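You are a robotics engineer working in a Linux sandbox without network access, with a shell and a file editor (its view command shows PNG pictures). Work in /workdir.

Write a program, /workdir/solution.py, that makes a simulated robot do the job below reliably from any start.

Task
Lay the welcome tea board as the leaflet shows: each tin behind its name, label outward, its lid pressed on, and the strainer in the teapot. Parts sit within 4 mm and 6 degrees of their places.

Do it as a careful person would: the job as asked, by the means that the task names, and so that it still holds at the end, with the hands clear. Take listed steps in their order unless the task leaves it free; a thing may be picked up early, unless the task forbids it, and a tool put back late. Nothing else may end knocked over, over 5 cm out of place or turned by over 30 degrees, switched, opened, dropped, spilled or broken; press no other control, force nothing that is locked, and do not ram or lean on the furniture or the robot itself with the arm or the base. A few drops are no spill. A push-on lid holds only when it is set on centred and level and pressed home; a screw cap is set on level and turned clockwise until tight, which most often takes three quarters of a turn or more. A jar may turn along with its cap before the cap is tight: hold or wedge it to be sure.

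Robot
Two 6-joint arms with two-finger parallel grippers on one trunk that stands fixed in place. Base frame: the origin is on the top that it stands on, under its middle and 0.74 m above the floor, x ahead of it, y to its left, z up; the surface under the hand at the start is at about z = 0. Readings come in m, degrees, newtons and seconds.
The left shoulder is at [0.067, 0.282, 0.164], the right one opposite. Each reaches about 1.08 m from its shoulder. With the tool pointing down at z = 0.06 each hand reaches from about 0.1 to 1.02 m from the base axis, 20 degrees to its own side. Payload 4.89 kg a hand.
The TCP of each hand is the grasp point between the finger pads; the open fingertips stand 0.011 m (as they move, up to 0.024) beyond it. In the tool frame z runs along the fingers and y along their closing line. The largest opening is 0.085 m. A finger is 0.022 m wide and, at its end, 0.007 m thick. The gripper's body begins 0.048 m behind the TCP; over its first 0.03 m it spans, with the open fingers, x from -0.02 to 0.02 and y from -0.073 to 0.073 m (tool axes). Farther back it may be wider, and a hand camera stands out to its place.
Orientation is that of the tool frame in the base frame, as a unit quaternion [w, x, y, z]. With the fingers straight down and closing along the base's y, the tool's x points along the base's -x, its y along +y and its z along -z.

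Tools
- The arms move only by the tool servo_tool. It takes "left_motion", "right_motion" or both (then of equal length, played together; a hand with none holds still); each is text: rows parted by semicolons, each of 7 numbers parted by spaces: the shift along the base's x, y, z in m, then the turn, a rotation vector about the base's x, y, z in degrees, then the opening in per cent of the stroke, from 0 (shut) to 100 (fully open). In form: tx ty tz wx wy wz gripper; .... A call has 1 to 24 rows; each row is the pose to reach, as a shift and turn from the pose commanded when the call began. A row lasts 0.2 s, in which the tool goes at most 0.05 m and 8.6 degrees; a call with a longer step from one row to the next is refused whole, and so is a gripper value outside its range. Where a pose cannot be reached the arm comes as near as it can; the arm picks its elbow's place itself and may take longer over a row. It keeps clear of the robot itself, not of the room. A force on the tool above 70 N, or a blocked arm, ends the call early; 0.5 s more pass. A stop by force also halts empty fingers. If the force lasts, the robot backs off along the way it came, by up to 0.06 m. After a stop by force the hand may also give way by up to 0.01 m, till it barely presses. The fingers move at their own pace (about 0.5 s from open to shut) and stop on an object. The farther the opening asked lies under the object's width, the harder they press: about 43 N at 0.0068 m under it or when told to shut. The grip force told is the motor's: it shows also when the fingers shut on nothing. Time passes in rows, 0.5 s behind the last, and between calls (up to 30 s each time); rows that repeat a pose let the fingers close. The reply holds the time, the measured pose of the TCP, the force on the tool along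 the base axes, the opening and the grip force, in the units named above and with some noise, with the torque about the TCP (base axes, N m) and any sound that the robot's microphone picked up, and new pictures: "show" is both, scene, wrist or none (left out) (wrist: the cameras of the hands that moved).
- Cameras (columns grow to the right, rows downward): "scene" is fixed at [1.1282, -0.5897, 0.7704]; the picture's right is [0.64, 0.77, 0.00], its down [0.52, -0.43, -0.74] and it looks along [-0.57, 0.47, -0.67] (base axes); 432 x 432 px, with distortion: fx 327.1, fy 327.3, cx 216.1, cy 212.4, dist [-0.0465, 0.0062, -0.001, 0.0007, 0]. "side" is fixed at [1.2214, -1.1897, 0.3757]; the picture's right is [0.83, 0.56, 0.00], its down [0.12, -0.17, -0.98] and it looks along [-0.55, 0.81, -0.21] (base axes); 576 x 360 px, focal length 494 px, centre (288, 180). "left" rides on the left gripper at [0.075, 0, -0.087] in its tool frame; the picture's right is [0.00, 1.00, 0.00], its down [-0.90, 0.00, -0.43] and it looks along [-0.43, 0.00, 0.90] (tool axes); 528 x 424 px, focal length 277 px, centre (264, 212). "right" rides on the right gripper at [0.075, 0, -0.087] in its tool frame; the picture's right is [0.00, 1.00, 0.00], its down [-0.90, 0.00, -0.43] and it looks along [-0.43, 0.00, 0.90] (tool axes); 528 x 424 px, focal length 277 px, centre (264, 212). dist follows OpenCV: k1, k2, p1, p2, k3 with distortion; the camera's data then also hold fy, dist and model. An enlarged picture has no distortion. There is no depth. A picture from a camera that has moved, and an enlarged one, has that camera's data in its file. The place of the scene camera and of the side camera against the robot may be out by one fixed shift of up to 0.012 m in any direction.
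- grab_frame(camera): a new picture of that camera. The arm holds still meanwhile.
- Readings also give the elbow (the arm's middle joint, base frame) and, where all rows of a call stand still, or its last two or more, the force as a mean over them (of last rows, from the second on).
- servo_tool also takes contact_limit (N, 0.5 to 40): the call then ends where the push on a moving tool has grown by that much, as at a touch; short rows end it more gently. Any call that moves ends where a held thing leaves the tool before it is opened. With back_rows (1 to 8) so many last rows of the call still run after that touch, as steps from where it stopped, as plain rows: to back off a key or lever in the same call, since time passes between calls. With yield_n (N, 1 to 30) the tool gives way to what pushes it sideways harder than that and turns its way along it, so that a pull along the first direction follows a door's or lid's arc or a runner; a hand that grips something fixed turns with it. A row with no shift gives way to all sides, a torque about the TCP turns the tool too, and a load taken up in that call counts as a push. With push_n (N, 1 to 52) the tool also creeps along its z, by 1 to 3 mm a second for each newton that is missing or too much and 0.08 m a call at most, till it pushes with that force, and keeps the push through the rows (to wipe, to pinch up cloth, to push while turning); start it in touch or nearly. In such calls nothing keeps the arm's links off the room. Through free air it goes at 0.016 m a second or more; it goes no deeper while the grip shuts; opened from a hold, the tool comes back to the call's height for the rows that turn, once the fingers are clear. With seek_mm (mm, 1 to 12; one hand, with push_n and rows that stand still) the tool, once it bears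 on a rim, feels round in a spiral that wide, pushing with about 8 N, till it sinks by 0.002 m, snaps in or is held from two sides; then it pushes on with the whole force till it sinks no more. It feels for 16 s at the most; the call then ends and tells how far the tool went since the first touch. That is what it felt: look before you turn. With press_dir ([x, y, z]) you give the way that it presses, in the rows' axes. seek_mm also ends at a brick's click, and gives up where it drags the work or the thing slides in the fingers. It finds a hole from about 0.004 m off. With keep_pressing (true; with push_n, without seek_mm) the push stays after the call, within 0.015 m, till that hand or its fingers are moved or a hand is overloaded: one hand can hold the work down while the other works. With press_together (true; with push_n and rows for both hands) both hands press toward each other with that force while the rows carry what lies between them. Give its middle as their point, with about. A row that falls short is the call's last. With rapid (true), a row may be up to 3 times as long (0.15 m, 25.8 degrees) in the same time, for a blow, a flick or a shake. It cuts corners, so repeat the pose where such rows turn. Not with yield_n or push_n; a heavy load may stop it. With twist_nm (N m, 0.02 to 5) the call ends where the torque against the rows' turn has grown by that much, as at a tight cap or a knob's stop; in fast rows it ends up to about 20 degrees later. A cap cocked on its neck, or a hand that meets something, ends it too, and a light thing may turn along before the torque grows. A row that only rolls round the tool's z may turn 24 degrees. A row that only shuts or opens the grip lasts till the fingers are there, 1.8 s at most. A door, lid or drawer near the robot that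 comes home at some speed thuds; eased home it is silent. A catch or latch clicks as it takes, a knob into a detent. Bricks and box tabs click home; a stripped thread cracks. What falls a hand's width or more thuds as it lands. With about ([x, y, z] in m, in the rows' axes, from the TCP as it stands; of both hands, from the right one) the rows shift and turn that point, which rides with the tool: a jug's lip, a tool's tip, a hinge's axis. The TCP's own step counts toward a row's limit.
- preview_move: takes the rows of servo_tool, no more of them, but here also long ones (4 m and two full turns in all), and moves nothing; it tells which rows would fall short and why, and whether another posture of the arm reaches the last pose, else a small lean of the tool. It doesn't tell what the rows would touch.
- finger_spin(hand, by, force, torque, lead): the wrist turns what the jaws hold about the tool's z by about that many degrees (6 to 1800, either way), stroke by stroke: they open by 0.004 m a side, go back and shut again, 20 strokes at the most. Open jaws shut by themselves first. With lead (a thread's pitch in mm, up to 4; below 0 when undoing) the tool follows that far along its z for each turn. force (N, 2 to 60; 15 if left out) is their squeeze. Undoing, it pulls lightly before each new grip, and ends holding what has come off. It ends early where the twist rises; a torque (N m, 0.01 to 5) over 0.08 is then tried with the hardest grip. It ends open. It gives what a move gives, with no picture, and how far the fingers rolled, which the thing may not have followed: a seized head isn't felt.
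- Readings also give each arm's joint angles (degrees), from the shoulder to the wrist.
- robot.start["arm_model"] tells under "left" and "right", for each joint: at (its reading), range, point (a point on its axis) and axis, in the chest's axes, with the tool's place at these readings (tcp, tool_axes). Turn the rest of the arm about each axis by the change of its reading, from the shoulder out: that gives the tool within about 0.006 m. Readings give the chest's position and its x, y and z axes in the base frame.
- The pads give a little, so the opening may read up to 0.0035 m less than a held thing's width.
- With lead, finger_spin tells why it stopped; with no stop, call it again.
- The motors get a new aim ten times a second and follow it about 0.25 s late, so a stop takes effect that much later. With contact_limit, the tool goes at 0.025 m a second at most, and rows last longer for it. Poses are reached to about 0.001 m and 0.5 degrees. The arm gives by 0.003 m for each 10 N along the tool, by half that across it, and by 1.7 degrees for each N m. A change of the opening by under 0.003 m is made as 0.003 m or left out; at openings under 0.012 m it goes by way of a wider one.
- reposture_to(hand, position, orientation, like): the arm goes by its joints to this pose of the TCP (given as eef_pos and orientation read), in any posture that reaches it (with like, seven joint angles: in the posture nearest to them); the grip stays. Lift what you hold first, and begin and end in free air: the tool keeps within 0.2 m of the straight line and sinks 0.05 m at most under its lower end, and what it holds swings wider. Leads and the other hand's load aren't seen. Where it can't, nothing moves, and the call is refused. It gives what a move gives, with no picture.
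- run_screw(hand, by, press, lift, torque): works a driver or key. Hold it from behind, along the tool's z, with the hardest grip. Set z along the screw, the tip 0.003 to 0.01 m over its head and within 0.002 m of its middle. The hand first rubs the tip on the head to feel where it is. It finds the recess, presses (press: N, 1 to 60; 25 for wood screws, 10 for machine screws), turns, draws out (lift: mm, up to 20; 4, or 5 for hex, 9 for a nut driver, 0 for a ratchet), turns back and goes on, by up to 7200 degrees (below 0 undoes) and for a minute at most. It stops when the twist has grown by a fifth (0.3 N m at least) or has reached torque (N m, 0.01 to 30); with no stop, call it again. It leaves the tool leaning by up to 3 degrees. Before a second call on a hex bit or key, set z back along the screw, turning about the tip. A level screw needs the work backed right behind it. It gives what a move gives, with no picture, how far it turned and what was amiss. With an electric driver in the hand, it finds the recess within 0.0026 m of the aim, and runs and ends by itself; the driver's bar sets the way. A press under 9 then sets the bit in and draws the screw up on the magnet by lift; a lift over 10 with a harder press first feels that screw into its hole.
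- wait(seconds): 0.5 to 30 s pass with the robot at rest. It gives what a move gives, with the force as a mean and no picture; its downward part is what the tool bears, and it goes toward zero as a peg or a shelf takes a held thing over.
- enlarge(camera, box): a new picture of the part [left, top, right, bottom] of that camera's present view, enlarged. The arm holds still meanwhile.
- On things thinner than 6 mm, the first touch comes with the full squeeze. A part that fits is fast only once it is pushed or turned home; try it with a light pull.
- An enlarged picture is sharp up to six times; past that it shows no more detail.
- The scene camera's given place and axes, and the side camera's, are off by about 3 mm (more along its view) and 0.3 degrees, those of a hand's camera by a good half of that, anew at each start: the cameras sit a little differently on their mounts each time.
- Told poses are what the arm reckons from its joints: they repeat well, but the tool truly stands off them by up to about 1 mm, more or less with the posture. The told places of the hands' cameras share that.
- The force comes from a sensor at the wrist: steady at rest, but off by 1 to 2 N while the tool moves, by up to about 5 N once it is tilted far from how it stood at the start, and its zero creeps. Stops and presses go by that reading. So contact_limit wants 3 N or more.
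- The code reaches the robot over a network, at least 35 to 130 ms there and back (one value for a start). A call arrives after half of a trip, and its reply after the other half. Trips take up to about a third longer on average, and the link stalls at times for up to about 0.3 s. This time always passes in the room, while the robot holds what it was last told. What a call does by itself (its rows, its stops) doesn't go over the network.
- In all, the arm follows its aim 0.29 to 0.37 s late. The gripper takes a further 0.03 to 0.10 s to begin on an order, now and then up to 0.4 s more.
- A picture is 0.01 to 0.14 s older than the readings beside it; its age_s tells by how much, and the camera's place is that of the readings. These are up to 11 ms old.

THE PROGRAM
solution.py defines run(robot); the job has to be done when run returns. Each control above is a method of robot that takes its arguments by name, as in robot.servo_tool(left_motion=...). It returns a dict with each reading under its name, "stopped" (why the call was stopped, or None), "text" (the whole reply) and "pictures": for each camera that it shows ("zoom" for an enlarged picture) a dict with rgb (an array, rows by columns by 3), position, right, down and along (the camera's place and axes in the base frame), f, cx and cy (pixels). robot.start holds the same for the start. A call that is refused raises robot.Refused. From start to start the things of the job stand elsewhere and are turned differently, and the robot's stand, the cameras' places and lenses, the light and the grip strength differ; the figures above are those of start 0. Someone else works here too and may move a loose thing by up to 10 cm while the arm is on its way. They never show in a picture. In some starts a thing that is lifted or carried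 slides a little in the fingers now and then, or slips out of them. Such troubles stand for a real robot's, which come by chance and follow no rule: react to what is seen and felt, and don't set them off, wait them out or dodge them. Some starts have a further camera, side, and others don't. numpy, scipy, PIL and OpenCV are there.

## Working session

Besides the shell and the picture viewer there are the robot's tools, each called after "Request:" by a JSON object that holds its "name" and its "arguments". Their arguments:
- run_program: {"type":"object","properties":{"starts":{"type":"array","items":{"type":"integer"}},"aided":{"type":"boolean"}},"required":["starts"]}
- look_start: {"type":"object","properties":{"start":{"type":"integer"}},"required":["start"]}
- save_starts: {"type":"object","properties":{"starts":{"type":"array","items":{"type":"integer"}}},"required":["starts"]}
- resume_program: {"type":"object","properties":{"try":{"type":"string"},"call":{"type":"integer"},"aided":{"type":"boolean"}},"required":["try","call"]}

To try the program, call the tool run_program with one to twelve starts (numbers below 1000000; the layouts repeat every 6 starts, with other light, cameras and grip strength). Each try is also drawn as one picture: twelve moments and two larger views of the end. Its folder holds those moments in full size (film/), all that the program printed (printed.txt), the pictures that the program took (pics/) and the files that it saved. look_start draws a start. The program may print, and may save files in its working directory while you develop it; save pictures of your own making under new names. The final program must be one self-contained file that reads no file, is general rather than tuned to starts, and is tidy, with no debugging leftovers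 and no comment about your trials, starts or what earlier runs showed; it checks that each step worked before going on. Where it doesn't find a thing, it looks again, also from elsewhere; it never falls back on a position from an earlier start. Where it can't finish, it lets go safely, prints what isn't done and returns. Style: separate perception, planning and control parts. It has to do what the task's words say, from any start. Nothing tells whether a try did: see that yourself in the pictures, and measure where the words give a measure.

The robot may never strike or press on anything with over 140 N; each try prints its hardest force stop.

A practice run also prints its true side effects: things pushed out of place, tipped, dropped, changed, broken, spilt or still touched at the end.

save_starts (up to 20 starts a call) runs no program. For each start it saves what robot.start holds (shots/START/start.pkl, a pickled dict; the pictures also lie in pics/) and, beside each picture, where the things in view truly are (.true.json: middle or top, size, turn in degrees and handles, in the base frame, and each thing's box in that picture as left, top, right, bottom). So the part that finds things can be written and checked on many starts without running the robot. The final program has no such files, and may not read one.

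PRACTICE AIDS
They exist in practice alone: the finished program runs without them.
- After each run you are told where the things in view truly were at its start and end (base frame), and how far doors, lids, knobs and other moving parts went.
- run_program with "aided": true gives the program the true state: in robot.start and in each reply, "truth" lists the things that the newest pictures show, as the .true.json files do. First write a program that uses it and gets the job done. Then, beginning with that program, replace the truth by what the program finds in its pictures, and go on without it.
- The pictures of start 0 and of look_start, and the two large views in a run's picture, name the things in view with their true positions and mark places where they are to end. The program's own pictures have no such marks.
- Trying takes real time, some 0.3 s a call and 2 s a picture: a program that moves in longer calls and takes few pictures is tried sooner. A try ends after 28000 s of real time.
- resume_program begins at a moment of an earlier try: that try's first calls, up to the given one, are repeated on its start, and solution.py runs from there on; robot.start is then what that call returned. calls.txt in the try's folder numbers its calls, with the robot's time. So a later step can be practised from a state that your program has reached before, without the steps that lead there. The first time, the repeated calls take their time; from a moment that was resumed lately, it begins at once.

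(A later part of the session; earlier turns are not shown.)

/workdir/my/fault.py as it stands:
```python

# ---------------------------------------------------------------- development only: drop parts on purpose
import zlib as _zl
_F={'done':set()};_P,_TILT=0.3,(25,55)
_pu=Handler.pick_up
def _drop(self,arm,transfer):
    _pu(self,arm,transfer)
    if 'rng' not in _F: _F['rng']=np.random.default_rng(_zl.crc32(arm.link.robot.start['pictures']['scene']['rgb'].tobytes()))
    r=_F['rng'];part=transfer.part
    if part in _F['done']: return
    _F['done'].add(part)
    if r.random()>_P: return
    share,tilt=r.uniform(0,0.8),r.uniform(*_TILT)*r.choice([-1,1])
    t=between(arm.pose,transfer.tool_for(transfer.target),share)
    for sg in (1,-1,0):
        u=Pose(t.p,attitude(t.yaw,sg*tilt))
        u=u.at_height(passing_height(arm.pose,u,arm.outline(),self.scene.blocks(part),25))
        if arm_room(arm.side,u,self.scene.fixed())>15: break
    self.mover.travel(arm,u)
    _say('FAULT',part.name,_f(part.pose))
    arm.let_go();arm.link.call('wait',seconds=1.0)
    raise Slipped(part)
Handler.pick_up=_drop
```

```bash
cd /workdir; ls; cd my; cat build.sh; wc -l src/*
```

```text
my
pics
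runs
shots
solution.py
start0
#!/bin/bash
cd /workdir; case "$1" in final) cat my/src/[a-g]_*.py;; fault) cat my/src/[a-g]_*.py my/dbg.py my/fault.py;; *) cat my/src/[a-g]_*.py my/dbg.py;; esac > solution.py
python3 -c "import ast;ast.parse(open('/workdir/solution.py').read())" && wc -l solution.py
  170 src/a_geometry.py
  443 src/b_catalogue.py
  561 src/c_perception.py
  354 src/d_planning.py
  188 src/e_control.py
  131 src/f_looking.py
  275 src/g_job.py
 2122 total
```

```bash
cd /workdir/my; cat src/g_job.py
```

```text
# ======================================================================================
# The job
# ======================================================================================

class Handler:
    """Takes a part, carries it and sets it down, checking each step by sight or by touch."""
    SIDESTEPS = [(0, 0), (0, 0)] + [(size * x, size * y) for size in (1.5, 3.5)
                                    for x, y in ((1, 0), (-1, 0), (0, 1), (0, -1))]

    def __init__(self, mover, lookout, scene):
        self.mover, self.lookout, self.scene = mover, lookout, scene

    def move(self, part):
        """Bring a part to its place, or else make the move that lets it be taken better."""
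        arm, transfer = self.approach(part)
        self.pick_up(arm, transfer)
        if transfer.carrier is None:
            self.put_down(arm, transfer.target)
        else:
            self.set_in_place(arm, transfer)
        if transfer.carrier is None or not looks_down(arm.pose):
            self.lookout.examine(transfer.part)
        else:
            self.inspect(arm, transfer.part)

    def approach(self, part):
        """Bring an open hand over a part, and plan anew if the part has shifted meanwhile."""
        scene = self.scene
        for _ in range(3):
            transfer = plan_transfer(scene, part)
            arm, taken = self.mover.use(transfer.side), transfer.part
            arm.opening = transfer.grip.opening
            self.mover.travel(arm, transfer.tool_over(taken.pose))
            watched = scene.holder if taken.carrier is scene.holder else taken
            if not scene.confirm(watched, [arm.look(watched.corners(22))], (12, 12, 0, 0, 0, 8),
                                 0.22 if taken.fallen else 0.35):
                scene.lose(watched)
                raise Trouble(f'the {taken.name} is not where it was')
            if math.dist(transfer.origin.p, taken.pose.p) < 5:
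                return arm, transfer
        raise Trouble(f'the {part.name} does not keep still')

    def pick_up(self, arm, transfer):
        part, grip = transfer.part, transfer.grip
        grasp = transfer.tool_for(part.pose)
        arm.settle(transfer.tool_over(part.pose))
        if arm.feel(grasp, 6) and math.dist(arm.pose.p, grasp.p) > 4:
            raise Trouble(f'the fingers met something at the {part.name}')
        arm.grip()
        if not max(grip.width - 4.5, grip.width / 2) < arm.gap < grip.width + 2.5:
            raise Trouble(f'the fingers closed to {arm.gap:.0f} mm on the {part.name}')
        pose = (arm.pose @ transfer.hold).at_height(part.pose.p[2])
        if part.shape is not SPOON and not part.fallen:
            match = locate_gripped(grip, arm.look(part.corners(12)), pose, self.scene.blocks(part))
            if match.support < 0.25:
                raise Trouble(f'the {part.name} is not between the fingers')
            pose = match.pose
        transfer.hold = arm.pose.inverse() @ pose
        arm.load, part.snapped = transfer, False
        arm.feel(arm.pose.raised(35 if part.shape is SPOON else 15), 20)

    def set_in_place(self, arm, transfer):
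        """Lower the part into its place by feel; where it sits on a rim, lift it and aim again."""
        part = transfer.part
        depth, allowance = (3, 1.5) if part.snaps else (-8, max(3, part.entry / 4))

        def tool_at(height, aside=(0, 0)):
            tool = transfer.tool_for(transfer.target)
            return tool.shifted(turn(z=tool.yaw) @ (*aside, height))

        for aside in self.SIDESTEPS:
            self.mover.travel(arm, tool_at(part.entry + max(30, transfer.grip.overlap)))
            if looks_down(arm.pose) and not self.take_aim(arm, transfer):
                continue
            above = tool_at(part.entry + 6, aside)
            if arm.feel(above, 6):
                continue
            arm.settle(above)
            arm.feel(tool_at(depth, aside), 7, gentle=part.entry + 6 - depth)
            if arm.pose.p[2] - tool_at(max(depth, 0)).p[2] < allowance:
                self.release(arm, transfer.target, transfer.carrier)
                return
        raise Trouble(f'the {part.name} does not go into its place')

    def take_aim(self, arm, transfer):
        """Measure the place and the part in the fingers; False if the hand had to go and look."""
        scene, part = self.scene, transfer.part
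        view = self.lookout.follow_board(arm)
        if view is None:
            return False
        if part.support is not scene.board:
            if not scene.confirm(part.support, [view], (4, 4, 0, 0, 0, 3)):
                scene.lose(part.support)
                raise Trouble(f'the {part.support.name} is not where it was')
        corners = part.corners(8)
        view = arm.look(np.vstack([corners, corners - (0, 0, transfer.grip.overlap)]))
        match = locate_held(transfer.grip, view, transfer.hold)
        if match.support < 0.25:
            raise Trouble(f'the {part.name} is not to be seen in the hand')
        transfer.hold = view.tool.inverse() @ match.pose
        return True

    def put_down(self, arm, pose):
        """Carry the load over a pose, if that can be done, and lower it until it bears."""
        transfer = arm.load
        height = max(30, transfer.grip.overlap)
        try:
            self.mover.travel(arm, transfer.tool_for(pose).raised(height))
        except Trouble:
            if arm.load is None:
                raise
        part = transfer.part
        drop = part.pose(part.shape.skin)[:, 2].min() - self.scene.level(part.middle) + 10
        arm.feel(arm.pose.raised(-drop), 5, gentle=40)
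        self.release(arm, part.shape.resting(part.pose.R, self.scene.ground(part.middle)))

    @staticmethod
    def release(arm, pose, carrier=None):
        transfer = arm.load
        transfer.part.put(pose, carrier)
        arm.let_go()
        arm.move(arm.pose.at_height(transfer.tool_over(pose).p[2]))

    def inspect(self, arm, part):
        self.lookout.follow_board(arm)
        if not self.scene.confirm(part, [arm.look(part.corners(20))], (5, 5, 4, 0, 0, 6)):
            self.lookout.examine(part)

    def press_home(self, lid):
        """Press on the lid's middle with shut fingers until it is heard to snap."""
        arm = self.mover.active
        top = lid.pose((0, 0, lid.shape.height))
        touching = Pose(top + (0, 0, fingertip(0)), attitude(arm.pose.yaw))
        arm.opening = 0.0
        self.mover.travel(arm, touching.raised(20))
        for force in (30, 42):
            if not lid.snapped:
                arm.feel(touching.raised(-3), 3, gentle=15)
                arm.press(force)
                lid.snapped = arm.link.heard('snap')
        arm.opening = GRIPS[lid.name].opening
        arm.move(touching.raised(25))
        if not lid.snapped:
            raise Trouble(f'the {lid.name} was not heard to snap on')


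class Job:
    """Works through the leaflet's steps, always on the first one that is not done."""
    PASSES, EFFORTS, SEARCHES = 3, 8, 2
    BETWEEN_THE_ARMS = -3
    UNSEEN_THINGS = [box((330, 750), (-600, 500), (0, 150))]

    def __init__(self, robot):
        self.scene = Scene()
        self.mover = Mover(robot, self.scene)
        self.lookout = Lookout(self.mover, self.scene)
        self.handler = Handler(self.mover, self.lookout, self.scene)
        self.efforts, self.vain_searches = collections.Counter(), collections.Counter()
        self.leaflet_home = None

    def prepare(self):
        """The upper arms would meet the leaflet, unless it stands between them for the time."""
        self.lookout.find_leaflet(self.mover.arms['right'])
        self.leaflet_home = self.scene.leaflet.pose.p[1]
        self.slide_leaflet(self.BETWEEN_THE_ARMS, self.UNSEEN_THINGS)
        self.lookout.take_stock()

    def slide_leaflet(self, y, blocks):
        leaflet = self.scene.leaflet
        for _ in range(4):
            shift = (y - leaflet.pose.p[1]) / leaflet.pose.R[1, 1]
            if abs(shift) < 10:
                return
            side = 'right' if shift > 0 else 'left'
            arm = self.mover.use(side, LEAFLET.blocks_at(leaflet.pose @ Pose((0, shift, 0))))
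            start = Pose((470, SIDES[side] * 140, 350), attitude(0, 20))
            way_in, pushed, way_out = plan_leaflet_push(side, start, leaflet.pose, abs(shift),
                                                        WALLS + blocks)
            self.mover.travel(arm, start)
            arm.opening = 0.0
            arm.move(way_in[0])
            if not arm.feel(way_in[1], 6):
                arm.feel(pushed, 15)
            arm.move(*(pose.shifted(arm.pose.p - pushed.p) for pose in way_out), start)
            arm.opening = FULL_GAP
            self.lookout.find_leaflet(arm)
        raise Trouble('the leaflet does not slide')

    def lay_board(self):
        for _ in range(self.PASSES):
            if self.next_part():
                self.lay_parts()
                self.attempt(self.lookout.review)
                self.efforts.clear()

    def next_part(self):
        return next((part for part in self.scene.parts
                     if not part.laid and self.efforts[part] < self.EFFORTS
                     and (part.support is self.scene.board or part.support.laid)), None)

    def lay_parts(self):
        while part := self.next_part():
            self.efforts[part] += 1
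            if not self.attempt(self.advance, part):
                self.attempt(self.recover, part)

    def attempt(self, step, *arguments):
        """Take a step; False if it ran into trouble."""
        try:
            step(*arguments)
        except Trouble as trouble:
            print(f'trouble: {trouble}')
            if isinstance(trouble, Slipped):
                self.scene.lose(trouble.part)
            return False
        return True

    def advance(self, part):
        """Do what a part needs next. No part is carried while another's place is unknown."""
        for thing in self.scene.missing():
            if thing.seat is None and self.vain_searches[thing] < self.SEARCHES:
                self.vain_searches[thing] += not self.lookout.search(thing)
        take_nearest(part, self.scene.parts)
        if part.carrier is part.support and not part.in_place:
            self.lookout.examine(part)
        if part.seat is None:
            return
        if not part.facing_known and not part.fallen:
            self.lookout.read_label(part)
        if not part.in_place:
            self.handler.move(part)
        if part.in_place and not part.laid:
            self.handler.press_home(part)

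    def recover(self, part):
        self.free_hands()
        self.lookout.find_board(self.mover.active)
        if part.seat:
            self.lookout.examine(part)

    def free_hands(self):
        for arm in self.mover.arms.values():
            if arm.load:
                self.attempt(self.handler.put_down, arm, arm.load.origin)
            if arm.gripping:
                arm.let_go()

    def restore_leaflet(self):
        if self.leaflet_home is not None:
            arm = self.mover.active or self.mover.arms['right']
            self.mover.park(arm)
            self.lookout.find_leaflet(arm)
            blocks = self.scene.blocks(self.scene.leaflet)
            self.slide_leaflet(self.leaflet_home, blocks if self.scene.parts else self.UNSEEN_THINGS)

    def carry_out(self):
        """Gives what is not done."""
        if self.attempt(self.prepare):
            self.lay_board()
        self.attempt(self.free_hands)
        undone = [f'laying the {part.name}' for part in self.scene.parts if not part.laid]
        if not self.scene.parts:
            undone.append('laying the board')
        if not self.attempt(self.restore_leaflet):
            undone.append('putting the leaflet back')
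        for arm in self.mover.arms.values():
            self.attempt(self.mover.park, arm)
        return undone


def run(robot):
    undone = Job(robot).carry_out()
    print('not done: ' + ', '.join(undone) if undone else 'the tea board is laid')
```

```bash
cd /workdir/my; cat src/f_looking.py
```

```text
# ======================================================================================
# Looking around: taking the cameras to where they show what is not known yet
# ======================================================================================

class Lookout:
    """Finds things, and looks again from elsewhere when a view does not show them."""
    TRAY_DISTANCE, AREA_REACH = 370, 220

    def __init__(self, mover, scene):
        self.mover, self.scene = mover, scene

    def find_leaflet(self, arm):
        R, mirror = attitude(0, 40), np.array([1, SIDES[arm.side], 1])
        for eye in ((400, 80, 520), (470, 130, 520), (440, 30, 460)):
            arm.move(Pose(eye * mirror - R @ CAMERA_IN_TOOL.p, R))
            if self.scene.find_fixture(self.scene.leaflet, [arm.look()], Pose((280, 0, 0)),
                                       (90, 200, 0, 0, 0, 20), 0.5):
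                return
        raise Trouble('the leaflet is not to be seen')

    def find_board(self, arm):
        for x, y, height in ((460, -60, 480), (520, -140, 420), (520, 60, 420)):
            centre = np.array([x, y, BOARD_TOP])
            view = self.mover.look_at(arm, centre, (0, 0, height),
                                      points=square_around(centre, 200, 290))
            if self.scene.find_fixture(self.scene.board, [view], Pose((470, -50, 0)),
                                       (130, 200, 0, 0, 0, 30), 0.4):
                return view
        raise Trouble('the board is not to be seen')

    def follow_board(self, arm):
        """The view from where the hand is, if it confirms the board; else find the board anew."""
        view = arm.look()
        if self.scene.confirm_board([view]):
            return view
        self.find_board(arm)
        return None

    def calibrate(self, arm):
        """Learn how the hand's camera sits on its mount, from three views of the board."""
        board = self.scene.board
        for _ in range(3):
            views = [self.find_board(arm)]
            centre = board.pose((0, 0, BOARD_TOP))
            views += [self.mover.look_at(arm, centre, (0, 0, 290), yaw) for yaw in (90, -90)]
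            match, correction = Matcher(BOARD, views).calibrate(board.pose)
            if all(Matcher(BOARD, [view]).locate(match.pose, [0] * 6).support > 0.35
                   for view in views):
                board.put(match.pose)
                arm.mount = arm.mount @ correction
                return views
        raise Trouble(f'the {arm.side} camera does not agree with itself')

    def area(self, side):
        """The middle of the table beside the board; side is 1, -1, or 0 for the board's own."""
        return np.array([490, self.scene.board.pose.p[1] + side * self.TRAY_DISTANCE, 0])

    def survey(self, centre, reach):
        arm = self.mover.use(sides_for(centre)[0])
        points, inward = square_around(centre, reach, reach, (0, 60)), -SIDES[arm.side]
        views = [self.mover.look_at(arm, centre - (40, 0, 0), offset, points=points)
                 for offset in ((70, 40 * inward, 520), (190, 80 * inward, 430))]
        return Survey(views, centre, reach)

    def take_stock(self):
        """Find the board, read its names, and find the trays and the parts on them."""
        scene, surveys = self.scene, []
        for side, sign in SIDES.items():
            board_views = self.calibrate(self.mover.use(side))
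            survey = self.survey(self.area(sign), self.AREA_REACH)
            scene.find_fixture(scene.trays[side], survey.views, Pose(survey.centre),
                               (100, 100, 0, 0, 0, 30), 0.3)
            surveys.append(survey)
        scene.parts = leaflet_steps(scene.board, plate_paints(board_views, scene.board.pose))
        scene.find_standing(surveys)

    def search(self, thing):
        """Look for a thing around where it was last, then all over the table; True if found."""
        scene, last_seen = self.scene, thing.last_seen
        areas = [(self.area(side), self.AREA_REACH) for side in (1, -1, 0)]
        if last_seen is not None:
            areas.sort(key=lambda area: math.dist(area[0], last_seen))
            areas.insert(0, (last_seen * (1, 1, 0), 150))
        for centre, reach in areas:
            survey = self.survey(centre, reach)
            scene.recheck(survey.views)
            if thing is scene.holder:
                scene.find_standing([survey])
            else:
                self._follow_up(thing, survey)
            if thing.seat:
                return True
        thing.last_seen = last_seen
        return False

    def _follow_up(self, part, survey):
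        for match, carrier in self.scene.sightings(part, survey):
            part.put(match.pose, carrier)
            if self.examine(part):
                return

    def examine(self, part):
        """Measure a part from three sides and close by; it is lost if that does not show it."""
        scene, arm = self.scene, self.mover.use(sides_for(part.middle)[0])
        views = [self.mover.look_at(arm, part.middle, offset, points=part.corners(20))
                 for offset in ((-20, 120, 270), (-20, -120, 270), (130, 0, 260))]
        if scene.level(part.middle) > TRAY_FLOOR:
            self.follow_board(arm)
        if scene.measure(part, views):
            scene.read_labels(views)
        else:
            scene.lose(part)
        return part.seat is not None

    def read_label(self, tin):
        """Look at one face of a tin after the other until one shows the label."""
        arm = self.mover.use(sides_for(tin.middle)[0])
        for yaw in range(0, 360, 90):
            if not tin.label_seen:
                offset = turn(z=tin.pose.yaw + yaw) @ (170, 0, 300)
                view = self.mover.look_at(arm, tin.pose.p, offset, points=tin.corners(30))
                self.scene.read_labels([view])

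    def review(self):
        """Look over the whole board, so that what has left its place is noticed."""
        arm, board = self.mover.active, self.scene.board
        views = [self.find_board(arm)]
        views.append(self.mover.look_at(arm, board.middle, (180, 0, 330), points=board.corners(30)))
        self.scene.recheck(views)
```

```bash
cd /workdir/my; cat src/c_perception.py
```

```text
# ======================================================================================
# Perception: shapes are matched to the edges in the hand cameras' pictures
# ======================================================================================

# Hue range, saturation range.
PAINTS = {'red': ((-25, 18), (0.45, 1)), 'gold': ((22, 60), (0.5, 1)),
          'wood': ((15, 55), (0.35, 1)), 'green': ((80, 160), (0.3, 1)),
          'teal': ((125, 200), (0.2, 1)), 'blue': ((180, 245), (0.3, 1)),
          'pale': ((-180, 180), (0, 0.42))}


class View:
    """One picture of a hand's camera, with the camera's place and the edges in it."""

    def __init__(self, picture, tool, gap, mount):
        axes = np.array([picture['right'], picture['down'], picture['along']], float).T
        told = Pose(np.array(picture['position']) * 1000, Rotation.from_matrix(axes).as_matrix())
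        self.camera, self.tool = told @ mount, tool
        self.focal = picture['f']
        self.centre = np.array([picture['cx'], picture['cy']]) - 0.5
        self.tone = cv2.GaussianBlur(picture['rgb'].astype(np.float32), (0, 0), 0.9)
        self.size = np.array(self.tone.shape[1::-1])
        self.unmasked = self._outside_hand(gap)
        self.hsv = cv2.cvtColor(self.tone / 255, cv2.COLOR_RGB2HSV)
        self.brightest = float(cv2.blur(self.hsv[..., 2], (9, 9)).max())
        self._thin_edges()
        self.blurred, self.painted = {}, {}

    def _outside_hand(self, gap):
        mask = np.zeros(self.tone.shape[:2], np.uint8)
        mask[3:-3, 3:-3] = 1
        for block in finger_blocks(gap) + HAND_BODY[:1]:
            corners = self.project(self.tool(block.skin(1000)))
            cv2.fillConvexPoly(mask, cv2.convexHull(np.round(corners).astype(np.int32)), 0)
        return cv2.erode(mask, np.ones((3, 3)))

    def _thin_edges(self):
        """Edges one pixel wide, as vectors of their strength along twice their direction."""
        gx, gy = (cv2.Sobel(self.tone, -1, i, 1 - i, scale=1 / 8) for i in (1, 0))
        xx, yy, xy = (gx * gx).mean(2), (gy * gy).mean(2), (gx * gy).mean(2)
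        doubled = np.arctan2(2 * xy, xx - yy)
        slope = np.sqrt(np.hypot(xx - yy, 2 * xy))
        self.brightness = cv2.blur(self.tone.mean(2), (7, 7)) + 12
        self.grain = 2.5 * float(np.percentile(slope, 30)) + 0.1
        v, u = np.indices(slope.shape, np.float32)
        du, dv = np.cos(doubled / 2), np.sin(doubled / 2)
        crest = np.all([slope >= cv2.remap(slope, u + s * du, v + s * dv, cv2.INTER_LINEAR)
                        for s in (-1, 1)], 0)
        strength = self.strength(slope, self.brightness) * crest * self.unmasked
        self.edges = np.dstack([strength * np.cos(doubled), strength * np.sin(doubled)])

    def strength(self, slope, brightness):
        contrast = np.maximum(slope - self.grain, 0) / brightness
        return contrast / (contrast + 0.025)

    def edge_field(self, blur):
        if blur not in self.blurred:
            self.blurred[blur] = cv2.GaussianBlur(self.edges, (0, 0), blur) * (2.5 * blur)
        return self.blurred[blur]

    def project(self, points):
        q = self.camera.local(points)
        return self.centre + self.focal * q[..., :2] / np.maximum(q[..., 2:], 5)

    def sample(self, image, pixels):
        u, v = (np.clip(pixels[..., i] + 0.5, 0, self.size[i] - 1).astype(int) for i in (0, 1))
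        return image[v, u]

    def shows(self, points, blocks=()):
        """Which points lie in the picture and are hidden neither by the hand nor by a block."""
        seen = self.sample(self.unmasked, self.project(points)) > 0
        if len(blocks) and seen.any():
            depths = np.r_[1:30:4, 30:200:10][:, None]
            rays = points[seen, None] + unit(self.camera.p - points[seen])[:, None] * depths
            seen[seen] = distance_to(blocks, rays).min(1) > 0.5
        return seen

    def normals(self, points, tangents):
        along = unit(self.project(points + 0.1 * tangents) - self.project(points))
        return np.c_[-along[:, 1], along[:, 0]]

    def leverage(self, points, normals):
        """How far an edge moves across itself, in pixels, for each mm along the camera's axes."""
        q = self.camera.local(points)
        return np.c_[normals, -(normals * q[:, :2]).sum(1) / q[:, 2]] * self.focal / q[:, 2:]

    def nearest_edges(self, pixels, normals, reach):
        """The offset along each normal to the most telling edge there, and its strength."""
        steps = np.arange(-math.ceil(reach) - 2, math.ceil(reach) + 2.1, 0.5)
        across = np.c_[-normals[:, 1], normals[:, 0]]
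        profile = 0
        for aside in (-1.5, 0, 1.5):
            spots = (pixels + aside * across)[:, None] + steps[:, None] * normals[:, None]
            profile += cv2.remap(self.tone, spots.astype(np.float32), None, cv2.INTER_CUBIC) / 3
        slope = np.linalg.norm(profile[:, 2:] - profile[:, :-2], axis=2) / math.sqrt(3)
        before, middle, after, steps = slope[:, :-2], slope[:, 1:-1], slope[:, 2:], steps[2:-2]
        strength = self.strength(middle, self.sample(self.brightness, pixels)[:, None])
        strength *= (middle > before) & (middle >= after) & (np.abs(steps) <= reach)
        best = np.arange(len(pixels)), (strength * np.exp(-(steps / reach) ** 2)).argmax(1)
        bend = np.minimum(before[best] - 2 * middle[best] + after[best], -1e-6)
        fine = np.clip(0.25 * (before[best] - after[best]) / bend, -0.5, 0.5)
        return steps[best[1]] + fine, strength[best]

    def has_paint(self, points, paint):
        if paint not in self.painted:
            (low, high), (palest, richest) = PAINTS[paint]
            hue, saturation, value = np.moveaxis(self.hsv, -1, 0)
            glare = (value > 0.9 * self.brightest) & (paint == 'gold')
            self.painted[paint] = glare | (((hue - low) % 360 <= high - low)
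                                           & (saturation >= palest) & (saturation <= richest))
        return self.sample(self.painted[paint], self.project(points))


@dataclass
class Match:
    pose: Pose
    support: float = 0.0
    paint: float = 0.0

    def convinces(self, support=0.3):
        return self.support >= support and self.paint >= 0.35


class Matcher:
    """Finds the pose of one shape in some views, allowing for the blocks that may hide it.

    Spans and spreads are six numbers, for the shifts and turns along the axes of a frame.
    """
    PIXEL_STEPS = (1.5, 2.2, 3.3, 5.0, 7.5, 11.0, 16.0, 24.0)

    def __init__(self, shape, views, blocks=()):
        self.shape, self.views, self.blocks = shape, views, blocks

    def outlines(self, pose):
        """For each view, the edge points to be expected in it, in the shape's own frame."""
        found = []
        for view in self.views:
            points, tangents = self.shape.outline(pose.local(view.camera.p))
            seen = view.shows(pose(points), self.blocks)
            found.append((points[seen], tangents[seen]))
        return found

    def locate(self, guess, spans, frame=None):
        """The best match within the spans around a guess."""
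        frame = frame or Pose(guess(self.shape.middle))
        spans = np.array(spans, float)
        outlines = self.outlines(guess)
        if sum(len(points) for points, _ in outlines) < 15:
            return Match(guess)
        matches = [self.refine(guess, frame, delta, spans / 2, outlines)
                   for delta in self.sweep(guess, frame, spans, outlines, keep=3)]
        best = max(matches, key=lambda match: match.support)
        delta = np.r_[frame.local(best.pose(guess.local(frame.p))),
                      turn_vector(frame.R.T @ best.pose.R @ guess.R.T @ frame.R)]
        return self.refine(guess, frame, delta, spans / 2, self.outlines(best.pose))

    def scan(self, centre, spans, keep):
        """Likely poses within wide spans, judged by the edges that show from straight above."""
        outline = self.shape.outline(np.array([0, 0, 1e4]))
        if len(self.shape.profile):
            outline = tuple(part[self._on_top_rings(*outline)] for part in outline)
        frame = Pose(centre.p)
        deltas = self.sweep(centre, frame, np.array(spans, float), [outline] * len(self.views),
                            keep, by_paint=self.shape.paint is not None)
        return [centre.nudged(frame, delta) for delta in deltas]

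    @staticmethod
    def _on_top_rings(points, tangents):
        on_ring = (np.abs((points * tangents).sum(1)) < 1e-3) & (tangents[:, 2] == 0)
        return on_ring & (points[:, 2] > 7)

    def scan_tumbled(self, centre, reach, keep):
        """Likely poses around a point of a thing that leans or has fallen over."""
        across = np.arange(-reach, reach + 1, 5)
        ticks = [across, across, [TRAY_FLOOR / 2, BOARD_TOP - 2], [0], [0], [0]]
        found = []
        for R in self.shape.tumbles():
            pose = self.shape.resting(R, centre * (1, 1, 0))
            outlines = [self.shape.outline(pose.local(view.camera.p)) for view in self.views]
            scores = self._score_grid(pose, Pose(), ticks, self._thinned(outlines, 70), 3.0,
                                      self.shape.paint is not None)
            found += [(score, pose.shifted(delta[:3]))
                      for score, delta in self._peaks(scores, ticks, 3)]
        best = []
        for _, pose in sorted(found, key=lambda pair: -pair[0]):
            near = sum(math.dist(pose(self.shape.middle), other(self.shape.middle)) < 25
                       for other in best)
            if near < 4 and len(best) < keep:
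                best.append(pose)
        return best

    def sweep(self, guess, frame, spans, outlines, keep, by_paint=False):
        """Try a grid of poses, then finer grids around the best; gives their offsets."""
        outlines = self._thinned(outlines, 160)
        rates = np.max([np.sqrt((self._jacobian(view, guess, frame, *outline)[0] ** 2).mean(0))
                        for view, outline in zip(self.views, outlines) if len(outline[0])], 0)
        count = sum(len(points) for points, _ in outlines)

        def best_on_grid(centre, spans, keep, budget):
            for pixels in self.PIXEL_STEPS:
                halves = np.round(spans * rates / pixels).astype(int)
                if np.prod(2.0 * halves + 1) * count <= budget:
                    break
            ticks = [middle + np.linspace(-span, span, 2 * half + 1) * (half > 0)
                     for middle, span, half in zip(centre, spans, halves)]
            scores = self._score_grid(guess, frame, ticks, outlines, 0.55 * pixels, by_paint)
            deltas = [delta for _, delta in self._peaks(scores, ticks, keep)]
            if pixels <= self.PIXEL_STEPS[1]:
                return deltas
            finer = np.minimum(spans, pixels / 1.5 / (rates + 1e-9))
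            return [best_on_grid(delta, finer, 1, budget)[0] for delta in deltas]

        return best_on_grid(np.zeros(6), spans, keep, 1.2e7 if spans[:2].max() > 60 else 2e6)

    @staticmethod
    def _thinned(outlines, count):
        return [tuple(part[::len(part) // count + 1] for part in outline) for outline in outlines]

    @staticmethod
    def _peaks(scores, ticks, keep):
        peaks = np.argwhere(scores == maximum_filter(scores, 3))
        return [(scores[tuple(peak)], np.array([tick[i] for tick, i in zip(ticks, peak)]))
                for peak in peaks[np.argsort(-scores[tuple(peaks.T)])[:keep]]]

    def _score_grid(self, guess, frame, ticks, outlines, blur, by_paint):
        shifts = np.stack(np.meshgrid(*ticks[:3], indexing='ij'), -1).reshape(-1, 3) @ frame.R.T
        scores = []
        for angles in itertools.product(*ticks[3:]):
            pose = guess.nudged(frame, (0, 0, 0, *angles))
            weight = np.ones(len(shifts))
            if by_paint:
                patches = pose(self.shape.patch[::2]) + shifts[:, None]
                weight = np.minimum(self._paint_share(patches), 0.6)
            alive = weight > 0.2
            total, seen = np.zeros(len(shifts)), np.full(len(shifts), 0.0)
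            for view, (points, tangents) in zip(self.views, outlines):
                normal = view.normals(pose(points), tangents @ pose.R.T)
                pixels = view.project(pose(points) + shifts[alive, None])
                edges = view.sample(view.edge_field(blur), pixels)
                agreement = (edges[..., 0] * (normal[:, 0] ** 2 - normal[:, 1] ** 2)
                             + edges[..., 1] * 2 * normal[:, 0] * normal[:, 1])
                total[alive] += np.clip(agreement, -0.5, 1).sum(1)
                seen[alive] += 0.2 * len(points) + 0.8 * view.sample(view.unmasked, pixels).sum(1)
            scores.append(weight * total / (seen + 1))
        return np.array(scores).T.reshape([len(tick) for tick in ticks])

    def _paint_share(self, points, blocks=()):
        painted = seen = 0
        for view in self.views:
            shown = view.shows(points, blocks)
            painted = painted + (shown & view.has_paint(points, self.shape.paint)).sum(-1)
            seen = seen + shown.sum(-1)
        return painted / np.maximum(seen, 3)

    def _jacobian(self, view, pose, frame, points, tangents):
        """Edge movement for each unit of the pose's offsets, and of the camera's own."""
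        points = pose(points)
        normals = view.normals(points, tangents @ pose.R.T)
        in_camera = view.leverage(points, normals)
        in_frame = in_camera @ view.camera.R.T @ frame.R
        by_pose = np.c_[in_frame, np.radians(np.cross(frame.local(points), in_frame))]
        by_camera = -np.c_[in_camera, np.radians(np.cross(view.camera.local(points), in_camera))]
        return by_pose, by_camera, normals

    def _edge_misfits(self, pose, frame, outlines, reach):
        rows = []
        for view, (points, tangents) in zip(self.views, outlines):
            if len(points):
                by_pose, by_camera, normals = self._jacobian(view, pose, frame, points, tangents)
                misfit, strength = view.nearest_edges(view.project(pose(points)), normals, reach)
                rows.append(np.c_[by_pose, by_camera, misfit, strength])
        rows = np.vstack(rows or [np.zeros((1, 14))])
        return rows[:, :12], rows[:, 12], rows[:, 13]

    @staticmethod
    def _robust_step(jacobian, misfit, strength, reach, so_far, spreads):
        prior = 1 / (np.asarray(spreads) + 1e-4) ** 2
        step = np.zeros(len(so_far))
        for _ in range(5):
            weight = 2 * strength / (1 + ((misfit - jacobian @ step) / (0.4 * reach)) ** 2) ** 2
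            step = np.linalg.solve(jacobian.T @ (jacobian * weight[:, None]) + np.diag(prior),
                                   jacobian.T @ (weight * misfit) - prior * so_far)
        return step

    def refine(self, guess, frame, delta, spreads, outlines):
        """Least squares on the nearest edges, starting from an offset to the guess."""
        for reach in (3.5, 2.5, 2.0, 1.5):
            jacobian, misfit, strength = self._edge_misfits(guess.nudged(frame, delta), frame,
                                                            outlines, reach)
            step = self._robust_step(jacobian[:, :6], misfit, strength, reach, delta, spreads)
            delta = delta + step
        pose = guess.nudged(frame, delta)
        return Match(pose, self.support(pose, outlines), self.paint(pose))

    def support(self, pose, outlines):
        """The share of the expected edges that the views show, weighted by their strength."""
        return float(self._agreements(pose, outlines).mean())

    def evidence(self, pose):
        """Like support, but it also grows with the length of the edges that are explained."""
        return float((self._agreements(pose, self.outlines(pose)) - 0.25).sum())

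    def _agreements(self, pose, outlines):
        agreements = [np.zeros(5)]
        for view, (points, tangents) in zip(self.views, outlines):
            normal = view.normals(pose(points), tangents @ pose.R.T)
            edges = view.sample(view.edge_field(1.2), view.project(pose(points)))
            agreements.append(edges[:, 0] * (normal[:, 0] ** 2 - normal[:, 1] ** 2)
                              + edges[:, 1] * 2 * normal[:, 0] * normal[:, 1])
        return np.clip(np.concatenate(agreements), -0.5, 1)

    def paint(self, pose):
        if self.shape.paint is None:
            return 1.0
        return float(self._paint_share(pose(self.shape.patch), self.blocks))

    def calibrate(self, pose):
        """Fit the pose of a level thing together with the error of the camera's mount."""
        frame, delta = Pose(pose.p), np.zeros(12)
        told = [view.camera for view in self.views]
        spreads = (5, 5, 0, 0, 0, 2) + (2, 2, 2, 0.2, 0.2, 0.2)
        for reach in (9, 7, 5, 4, 3, 2.5, 2, 1.5, 1.5):
            now = pose.nudged(frame, delta[:6])
            delta += self._robust_step(*self._edge_misfits(now, frame, self.outlines(now), reach),
                                       reach, delta, spreads)
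            correction = Pose(delta[6:9], turn(*delta[9:]))
            for view, camera in zip(self.views, told):
                view.camera = camera @ correction
        pose = pose.nudged(frame, delta[:6])
        return Match(pose, self.support(pose, self.outlines(pose)), self.paint(pose)), correction


def locate_gripped(grip, view, expected, blocks):
    """The pose of a part on which the fingers have just closed; they centre it between them."""
    frame = Pose(expected(grip.shape.middle), turn(z=view.tool.yaw))
    spans = (5, 1.5, 0, 0, 0, 3 * grip.loose_yaw)
    return Matcher(grip.shape, [view], blocks).locate(expected, spans, frame)


def locate_held(grip, view, hold):
    """The pose of a part in the fingers, where it may have slid down or, more rarely, swung."""
    matcher, expected = Matcher(grip.shape, [view]), view.tool @ hold
    pads = Pose(view.tool((0, 0, 5)), turn(z=view.tool.yaw))
    yaw = 3 * grip.loose_yaw
    if grip.shape is SPOON:
        expected = matcher.locate(expected, (0, 2.5, 0, 3, 0, 0), pads).pose
    slid = max((expected.raised(-slide) for slide in np.arange(-9, grip.overlap, 1.5)),
               key=matcher.evidence)
    if grip.shape is SPOON:
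        return matcher.locate(slid, (0, 1.5, 0, 2, 0, 0), pads)
    upright = matcher.locate(slid, (0, 1.5, 2, 0, 0, yaw), pads)
    swung = matcher.locate(upright.pose, (5, 1.5, 6, 3, 12, yaw), pads)
    return swung if swung.support > upright.support + 0.07 else upright


def plate_paints(views, board):
    """The paint of the name plate before each tin's place, which is the paint of its tin."""
    def share(place, paint):
        points = board(rectangle(NAME_PLATE_X, place[1], BOARD_TOP, 5.4, 24, 3)[0])
        return sum((view.has_paint(points, paint) & view.shows(points)).mean() for view in views)

    return max(itertools.permutations(TINS), key=lambda paints: sum(map(share, TIN_PLACES, paints)))


def facing_label(views, shape, pose, blocks):
    """A tin's pose turned so that its x points out of the label; None if no view shows that."""
    faces = [pose.spun(angle) for angle in (0, 90, 180, 270)]
    bare = np.zeros(4)
    for i, face in enumerate(faces):
        points, votes = face(TIN_LABEL), []
        for view in views:
            if unit(view.camera.p - points.mean(0)) @ face.R[:, 0] > 0.2:
                votes += list(~view.has_paint(points, shape.paint)[view.shows(points, blocks)])
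        bare[i] = np.mean(votes) if len(votes) > 20 else 0
    second, first = np.sort(bare)[-2:]
    return faces[bare.argmax()] if first > 0.55 and first > second + 0.25 else None


Survey = collections.namedtuple('Survey', 'views centre reach')
Sighting = collections.namedtuple('Sighting', 'match carrier')


class Scene:
    """What is known of the things on the table."""

    def __init__(self):
        self.board, self.leaflet = Thing('board', BOARD), Thing('leaflet', LEAFLET)
        self.holder = Thing('spoon holder', SPOON_HOLDER)
        self.trays = {side: Thing('tray', TRAY) for side in SIDES}
        self.parts = []

    def blocks(self, *but):
        things = [self.board, self.leaflet, self.holder, *self.trays.values(), *self.parts]
        return [RACKS] + [block for thing in things if thing not in but for block in thing.blocks()]

    def fixed(self):
        """What stands high enough to meet an arm's links."""
        return WALLS + [RACKS] + self.leaflet.blocks()

    def level(self, point):
        """The height of the surface that a thing would stand on at a point."""
        spot = np.array([point[0], point[1], BOARD_TOP / 2])
        if self.board.seat and self.board.blocks()[0].distance(spot) < 0:
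            in_recess = distance_to(BOARD.hollows, self.board.pose.local(spot) + (0, 0, 14)) < -15
            return RECESS_FLOOR if in_recess else BOARD_TOP
        areas = [TRAY_AREA.carried_by(tray.pose) for tray in self.trays.values() if tray.seat]
        return TRAY_FLOOR if distance_to(areas, spot) < 0 else TABLE_TOP

    def ground(self, point):
        return np.array([point[0], point[1], self.level(point)])

    def missing(self):
        return [thing for thing in [self.holder] + self.parts if thing.seat is None]

    def lose(self, thing):
        """Forget where a thing is, and all that it carries."""
        thing.last_seen = thing.middle
        for part in self.parts:
            if part.carrier is thing:
                self.lose(part)
        thing.seat, thing.carrier, thing.label_seen = None, None, False

    def has_room(self, shape, pose, carrier=None):
        """Whether a shape at a pose would stay out of the things that are known."""
        others = self.blocks(self.board, carrier)
        cores = [block.pose.p for block in shape.blocks_at(pose)]
        return (distance_to(others, pose(shape.skin)).min() > -4
                and distance_to(others, np.array(cores)).min() > 0)

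    # ---- Following things whose places are known

    def matcher(self, thing, views):
        near = [block for block in self.blocks(thing)
                if thing.seat is None or block.distance(thing.pose.p) < 300]
        return Matcher(thing.shape, views, near)

    def confirm(self, thing, views, spans, support=0.3):
        """Look for a thing close to where it is believed to be."""
        yaw_shows = thing.shape.period > 0 or thing.pose.tilt > 10
        spans = np.array(spans) * (1, 1, 1, 1, 1, yaw_shows)
        match = self.matcher(thing, views).locate(thing.pose, spans)
        if match.support >= support:
            thing.seen_at(match.pose)
        return match.support >= support

    def confirm_board(self, views):
        return self.confirm(self.board, views, (5, 5, 0, 0, 0, 1.5), 0.35)

    def measure(self, part, views):
        """Fit a part in full to close views; it counts as upright unless they clearly deny that."""
        matcher = self.matcher(part, views)
        match = matcher.locate(part.pose, (6, 6, 8, 8, 8, 8))
        if match.pose.tilt < 15:
            middle = match.pose(part.shape.middle)
            guess = Pose.upright(*(middle - part.shape.middle), match.pose.yaw)
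            upright = matcher.locate(guess, (3, 3, 4, 0, 0, 4 * (part.shape.period > 0)))
            if upright.support > match.support - 0.05:
                match = upright
        if match.convinces(0.33):
            part.seen_at(match.pose)
        return match.convinces(0.33)

    def well_in_view(self, thing, views):
        matcher = self.matcher(thing, views)
        shown = sum(len(points) for points, _ in matcher.outlines(thing.pose))
        whole = sum(len(thing.shape.outline(thing.pose.local(view.camera.p))[0]) for view in views)
        return shown > 0.55 * whole

    def recheck(self, views):
        """Follow the things that have shifted a little, and lose those that are gone."""
        for thing in [self.holder] + self.parts:
            if thing.seat and self.well_in_view(thing, views):
                spans = (0,) * 6 if thing.shape is SPOON else (6, 6, 0, 0, 0, 6)
                if not self.confirm(thing, views, spans, 0.15 if thing.shape is SPOON else 0.33):
                    self.lose(thing)

    def read_labels(self, views):
        for tin in self.parts:
            if tin.seat and not tin.facing_known and not tin.fallen:
                pose = facing_label(views, tin.shape, tin.pose, self.blocks(tin))
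                if pose:
                    tin.seen_at(pose)
                    tin.label_seen = True

    # ---- Finding things whose places are not known

    def find_fixture(self, thing, views, centre, spans, support):
        """Look for a large thing that stands on the table."""
        matcher = self.matcher(thing, views)
        guesses = matcher.scan(centre, spans, 4) + ([thing.pose] if thing.seat else [])
        best = max((matcher.locate(guess, (6, 6, 0, 0, 0, 2)) for guess in guesses),
                   key=lambda match: match.support)
        if best.convinces(support):
            thing.put(best.pose)
        return best.convinces(support)

    def standing(self, shape, count, survey):
        """The likeliest upright poses of a shape in a survey."""
        matcher = Matcher(shape, survey.views, self.blocks())
        turns_in_scan = shape.period / 2 * (len(shape.profile) == 0)
        guesses = matcher.scan(Pose((*survey.centre[:2], TRAY_FLOOR)),
                               (survey.reach, survey.reach, 0, 0, 0, turns_in_scan), count + 2)
        spans = (5, 5, 0, 0, 0, 4 if turns_in_scan else shape.period / 2)
        return [matcher.locate(guess.at_height(self.level(guess.p)), spans) for guess in guesses]

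    def tumbled(self, shape, survey):
        """The likeliest poses in a survey of a shape that does not stand upright."""
        matcher = Matcher(shape, survey.views, self.blocks())
        return [matcher.locate(guess, (4, 4, 8, 8, 8, 8))
                for guess in matcher.scan_tumbled(survey.centre, survey.reach, 16)]

    def in_holder(self, views):
        """How well each of the holder's slots seems to hold a spoon, the likelier one first."""
        matcher = Matcher(SPOON, views, self.blocks())
        matches = [matcher.locate(self.holder.pose @ slot, (0,) * 6) for slot in HOLDER_SLOTS]
        return sorted(matches, key=lambda match: -match.support)

    def find_standing(self, surveys):
        """Give each missing thing the best upright match of its shape that has room."""
        missing = self.missing()
        shapes = collections.Counter(thing.shape for thing in missing if thing.shape is not SPOON)
        found = [(shape, match) for shape, count in shapes.items() for survey in surveys
                 for match in self.standing(shape, count, survey)]
        for shape, match in sorted(found, key=lambda pair: -pair[1].support):
            thing = next((thing for thing in self.missing() if thing.shape is shape), None)
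            if thing and match.convinces(0.4) and self.has_room(shape, match.pose):
                thing.put(match.pose)
        views = [view for survey in surveys for view in survey.views]
        if self.holder in missing and self.holder.seat:
            spoons = [thing for thing in missing if thing.shape is SPOON]
            for spoon, match in zip(spoons, self.in_holder(views)):
                spoon.put(match.pose, self.holder)
        self.read_labels(views)

    def sightings(self, part, survey):
        """Where a survey may show a part, upright at first and then in any other way."""
        found = []
        if part.support.seat:
            matcher = Matcher(part.shape, survey.views, self.blocks())
            found.append(Sighting(matcher.locate(part.goal, (2, 2, 4, 0, 0, 0)), part.support))
        if part.shape is not SPOON:
            found += [Sighting(match, None) for match in self.standing(part.shape, 2, survey)]
        elif self.holder.seat:
            found += [Sighting(match, self.holder) for match in self.in_holder(survey.views)]
        yield from self._likeliest(part, found, 0.52)
        found = [sighting for sighting in found if sighting.match.support < 0.52]
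        found += [Sighting(match, None) for match in self.tumbled(part.shape, survey)]
        yield from self._likeliest(part, found, 0.3)

    def _likeliest(self, part, sightings, support):
        likely = []
        for match, carrier in sorted(sightings, key=lambda sighting: -sighting.match.support):
            ends = match.pose([(0, 0, 0), (0, 0, 60)])
            repeated = any(np.allclose(other.pose([(0, 0, 0), (0, 0, 60)]), ends, atol=6)
                           for other, _ in likely)
            if (match.convinces(support) and not repeated
                    and self.has_room(part.shape, match.pose, carrier)):
                likely.append(Sighting(match, carrier))
        return likely[:3]
```

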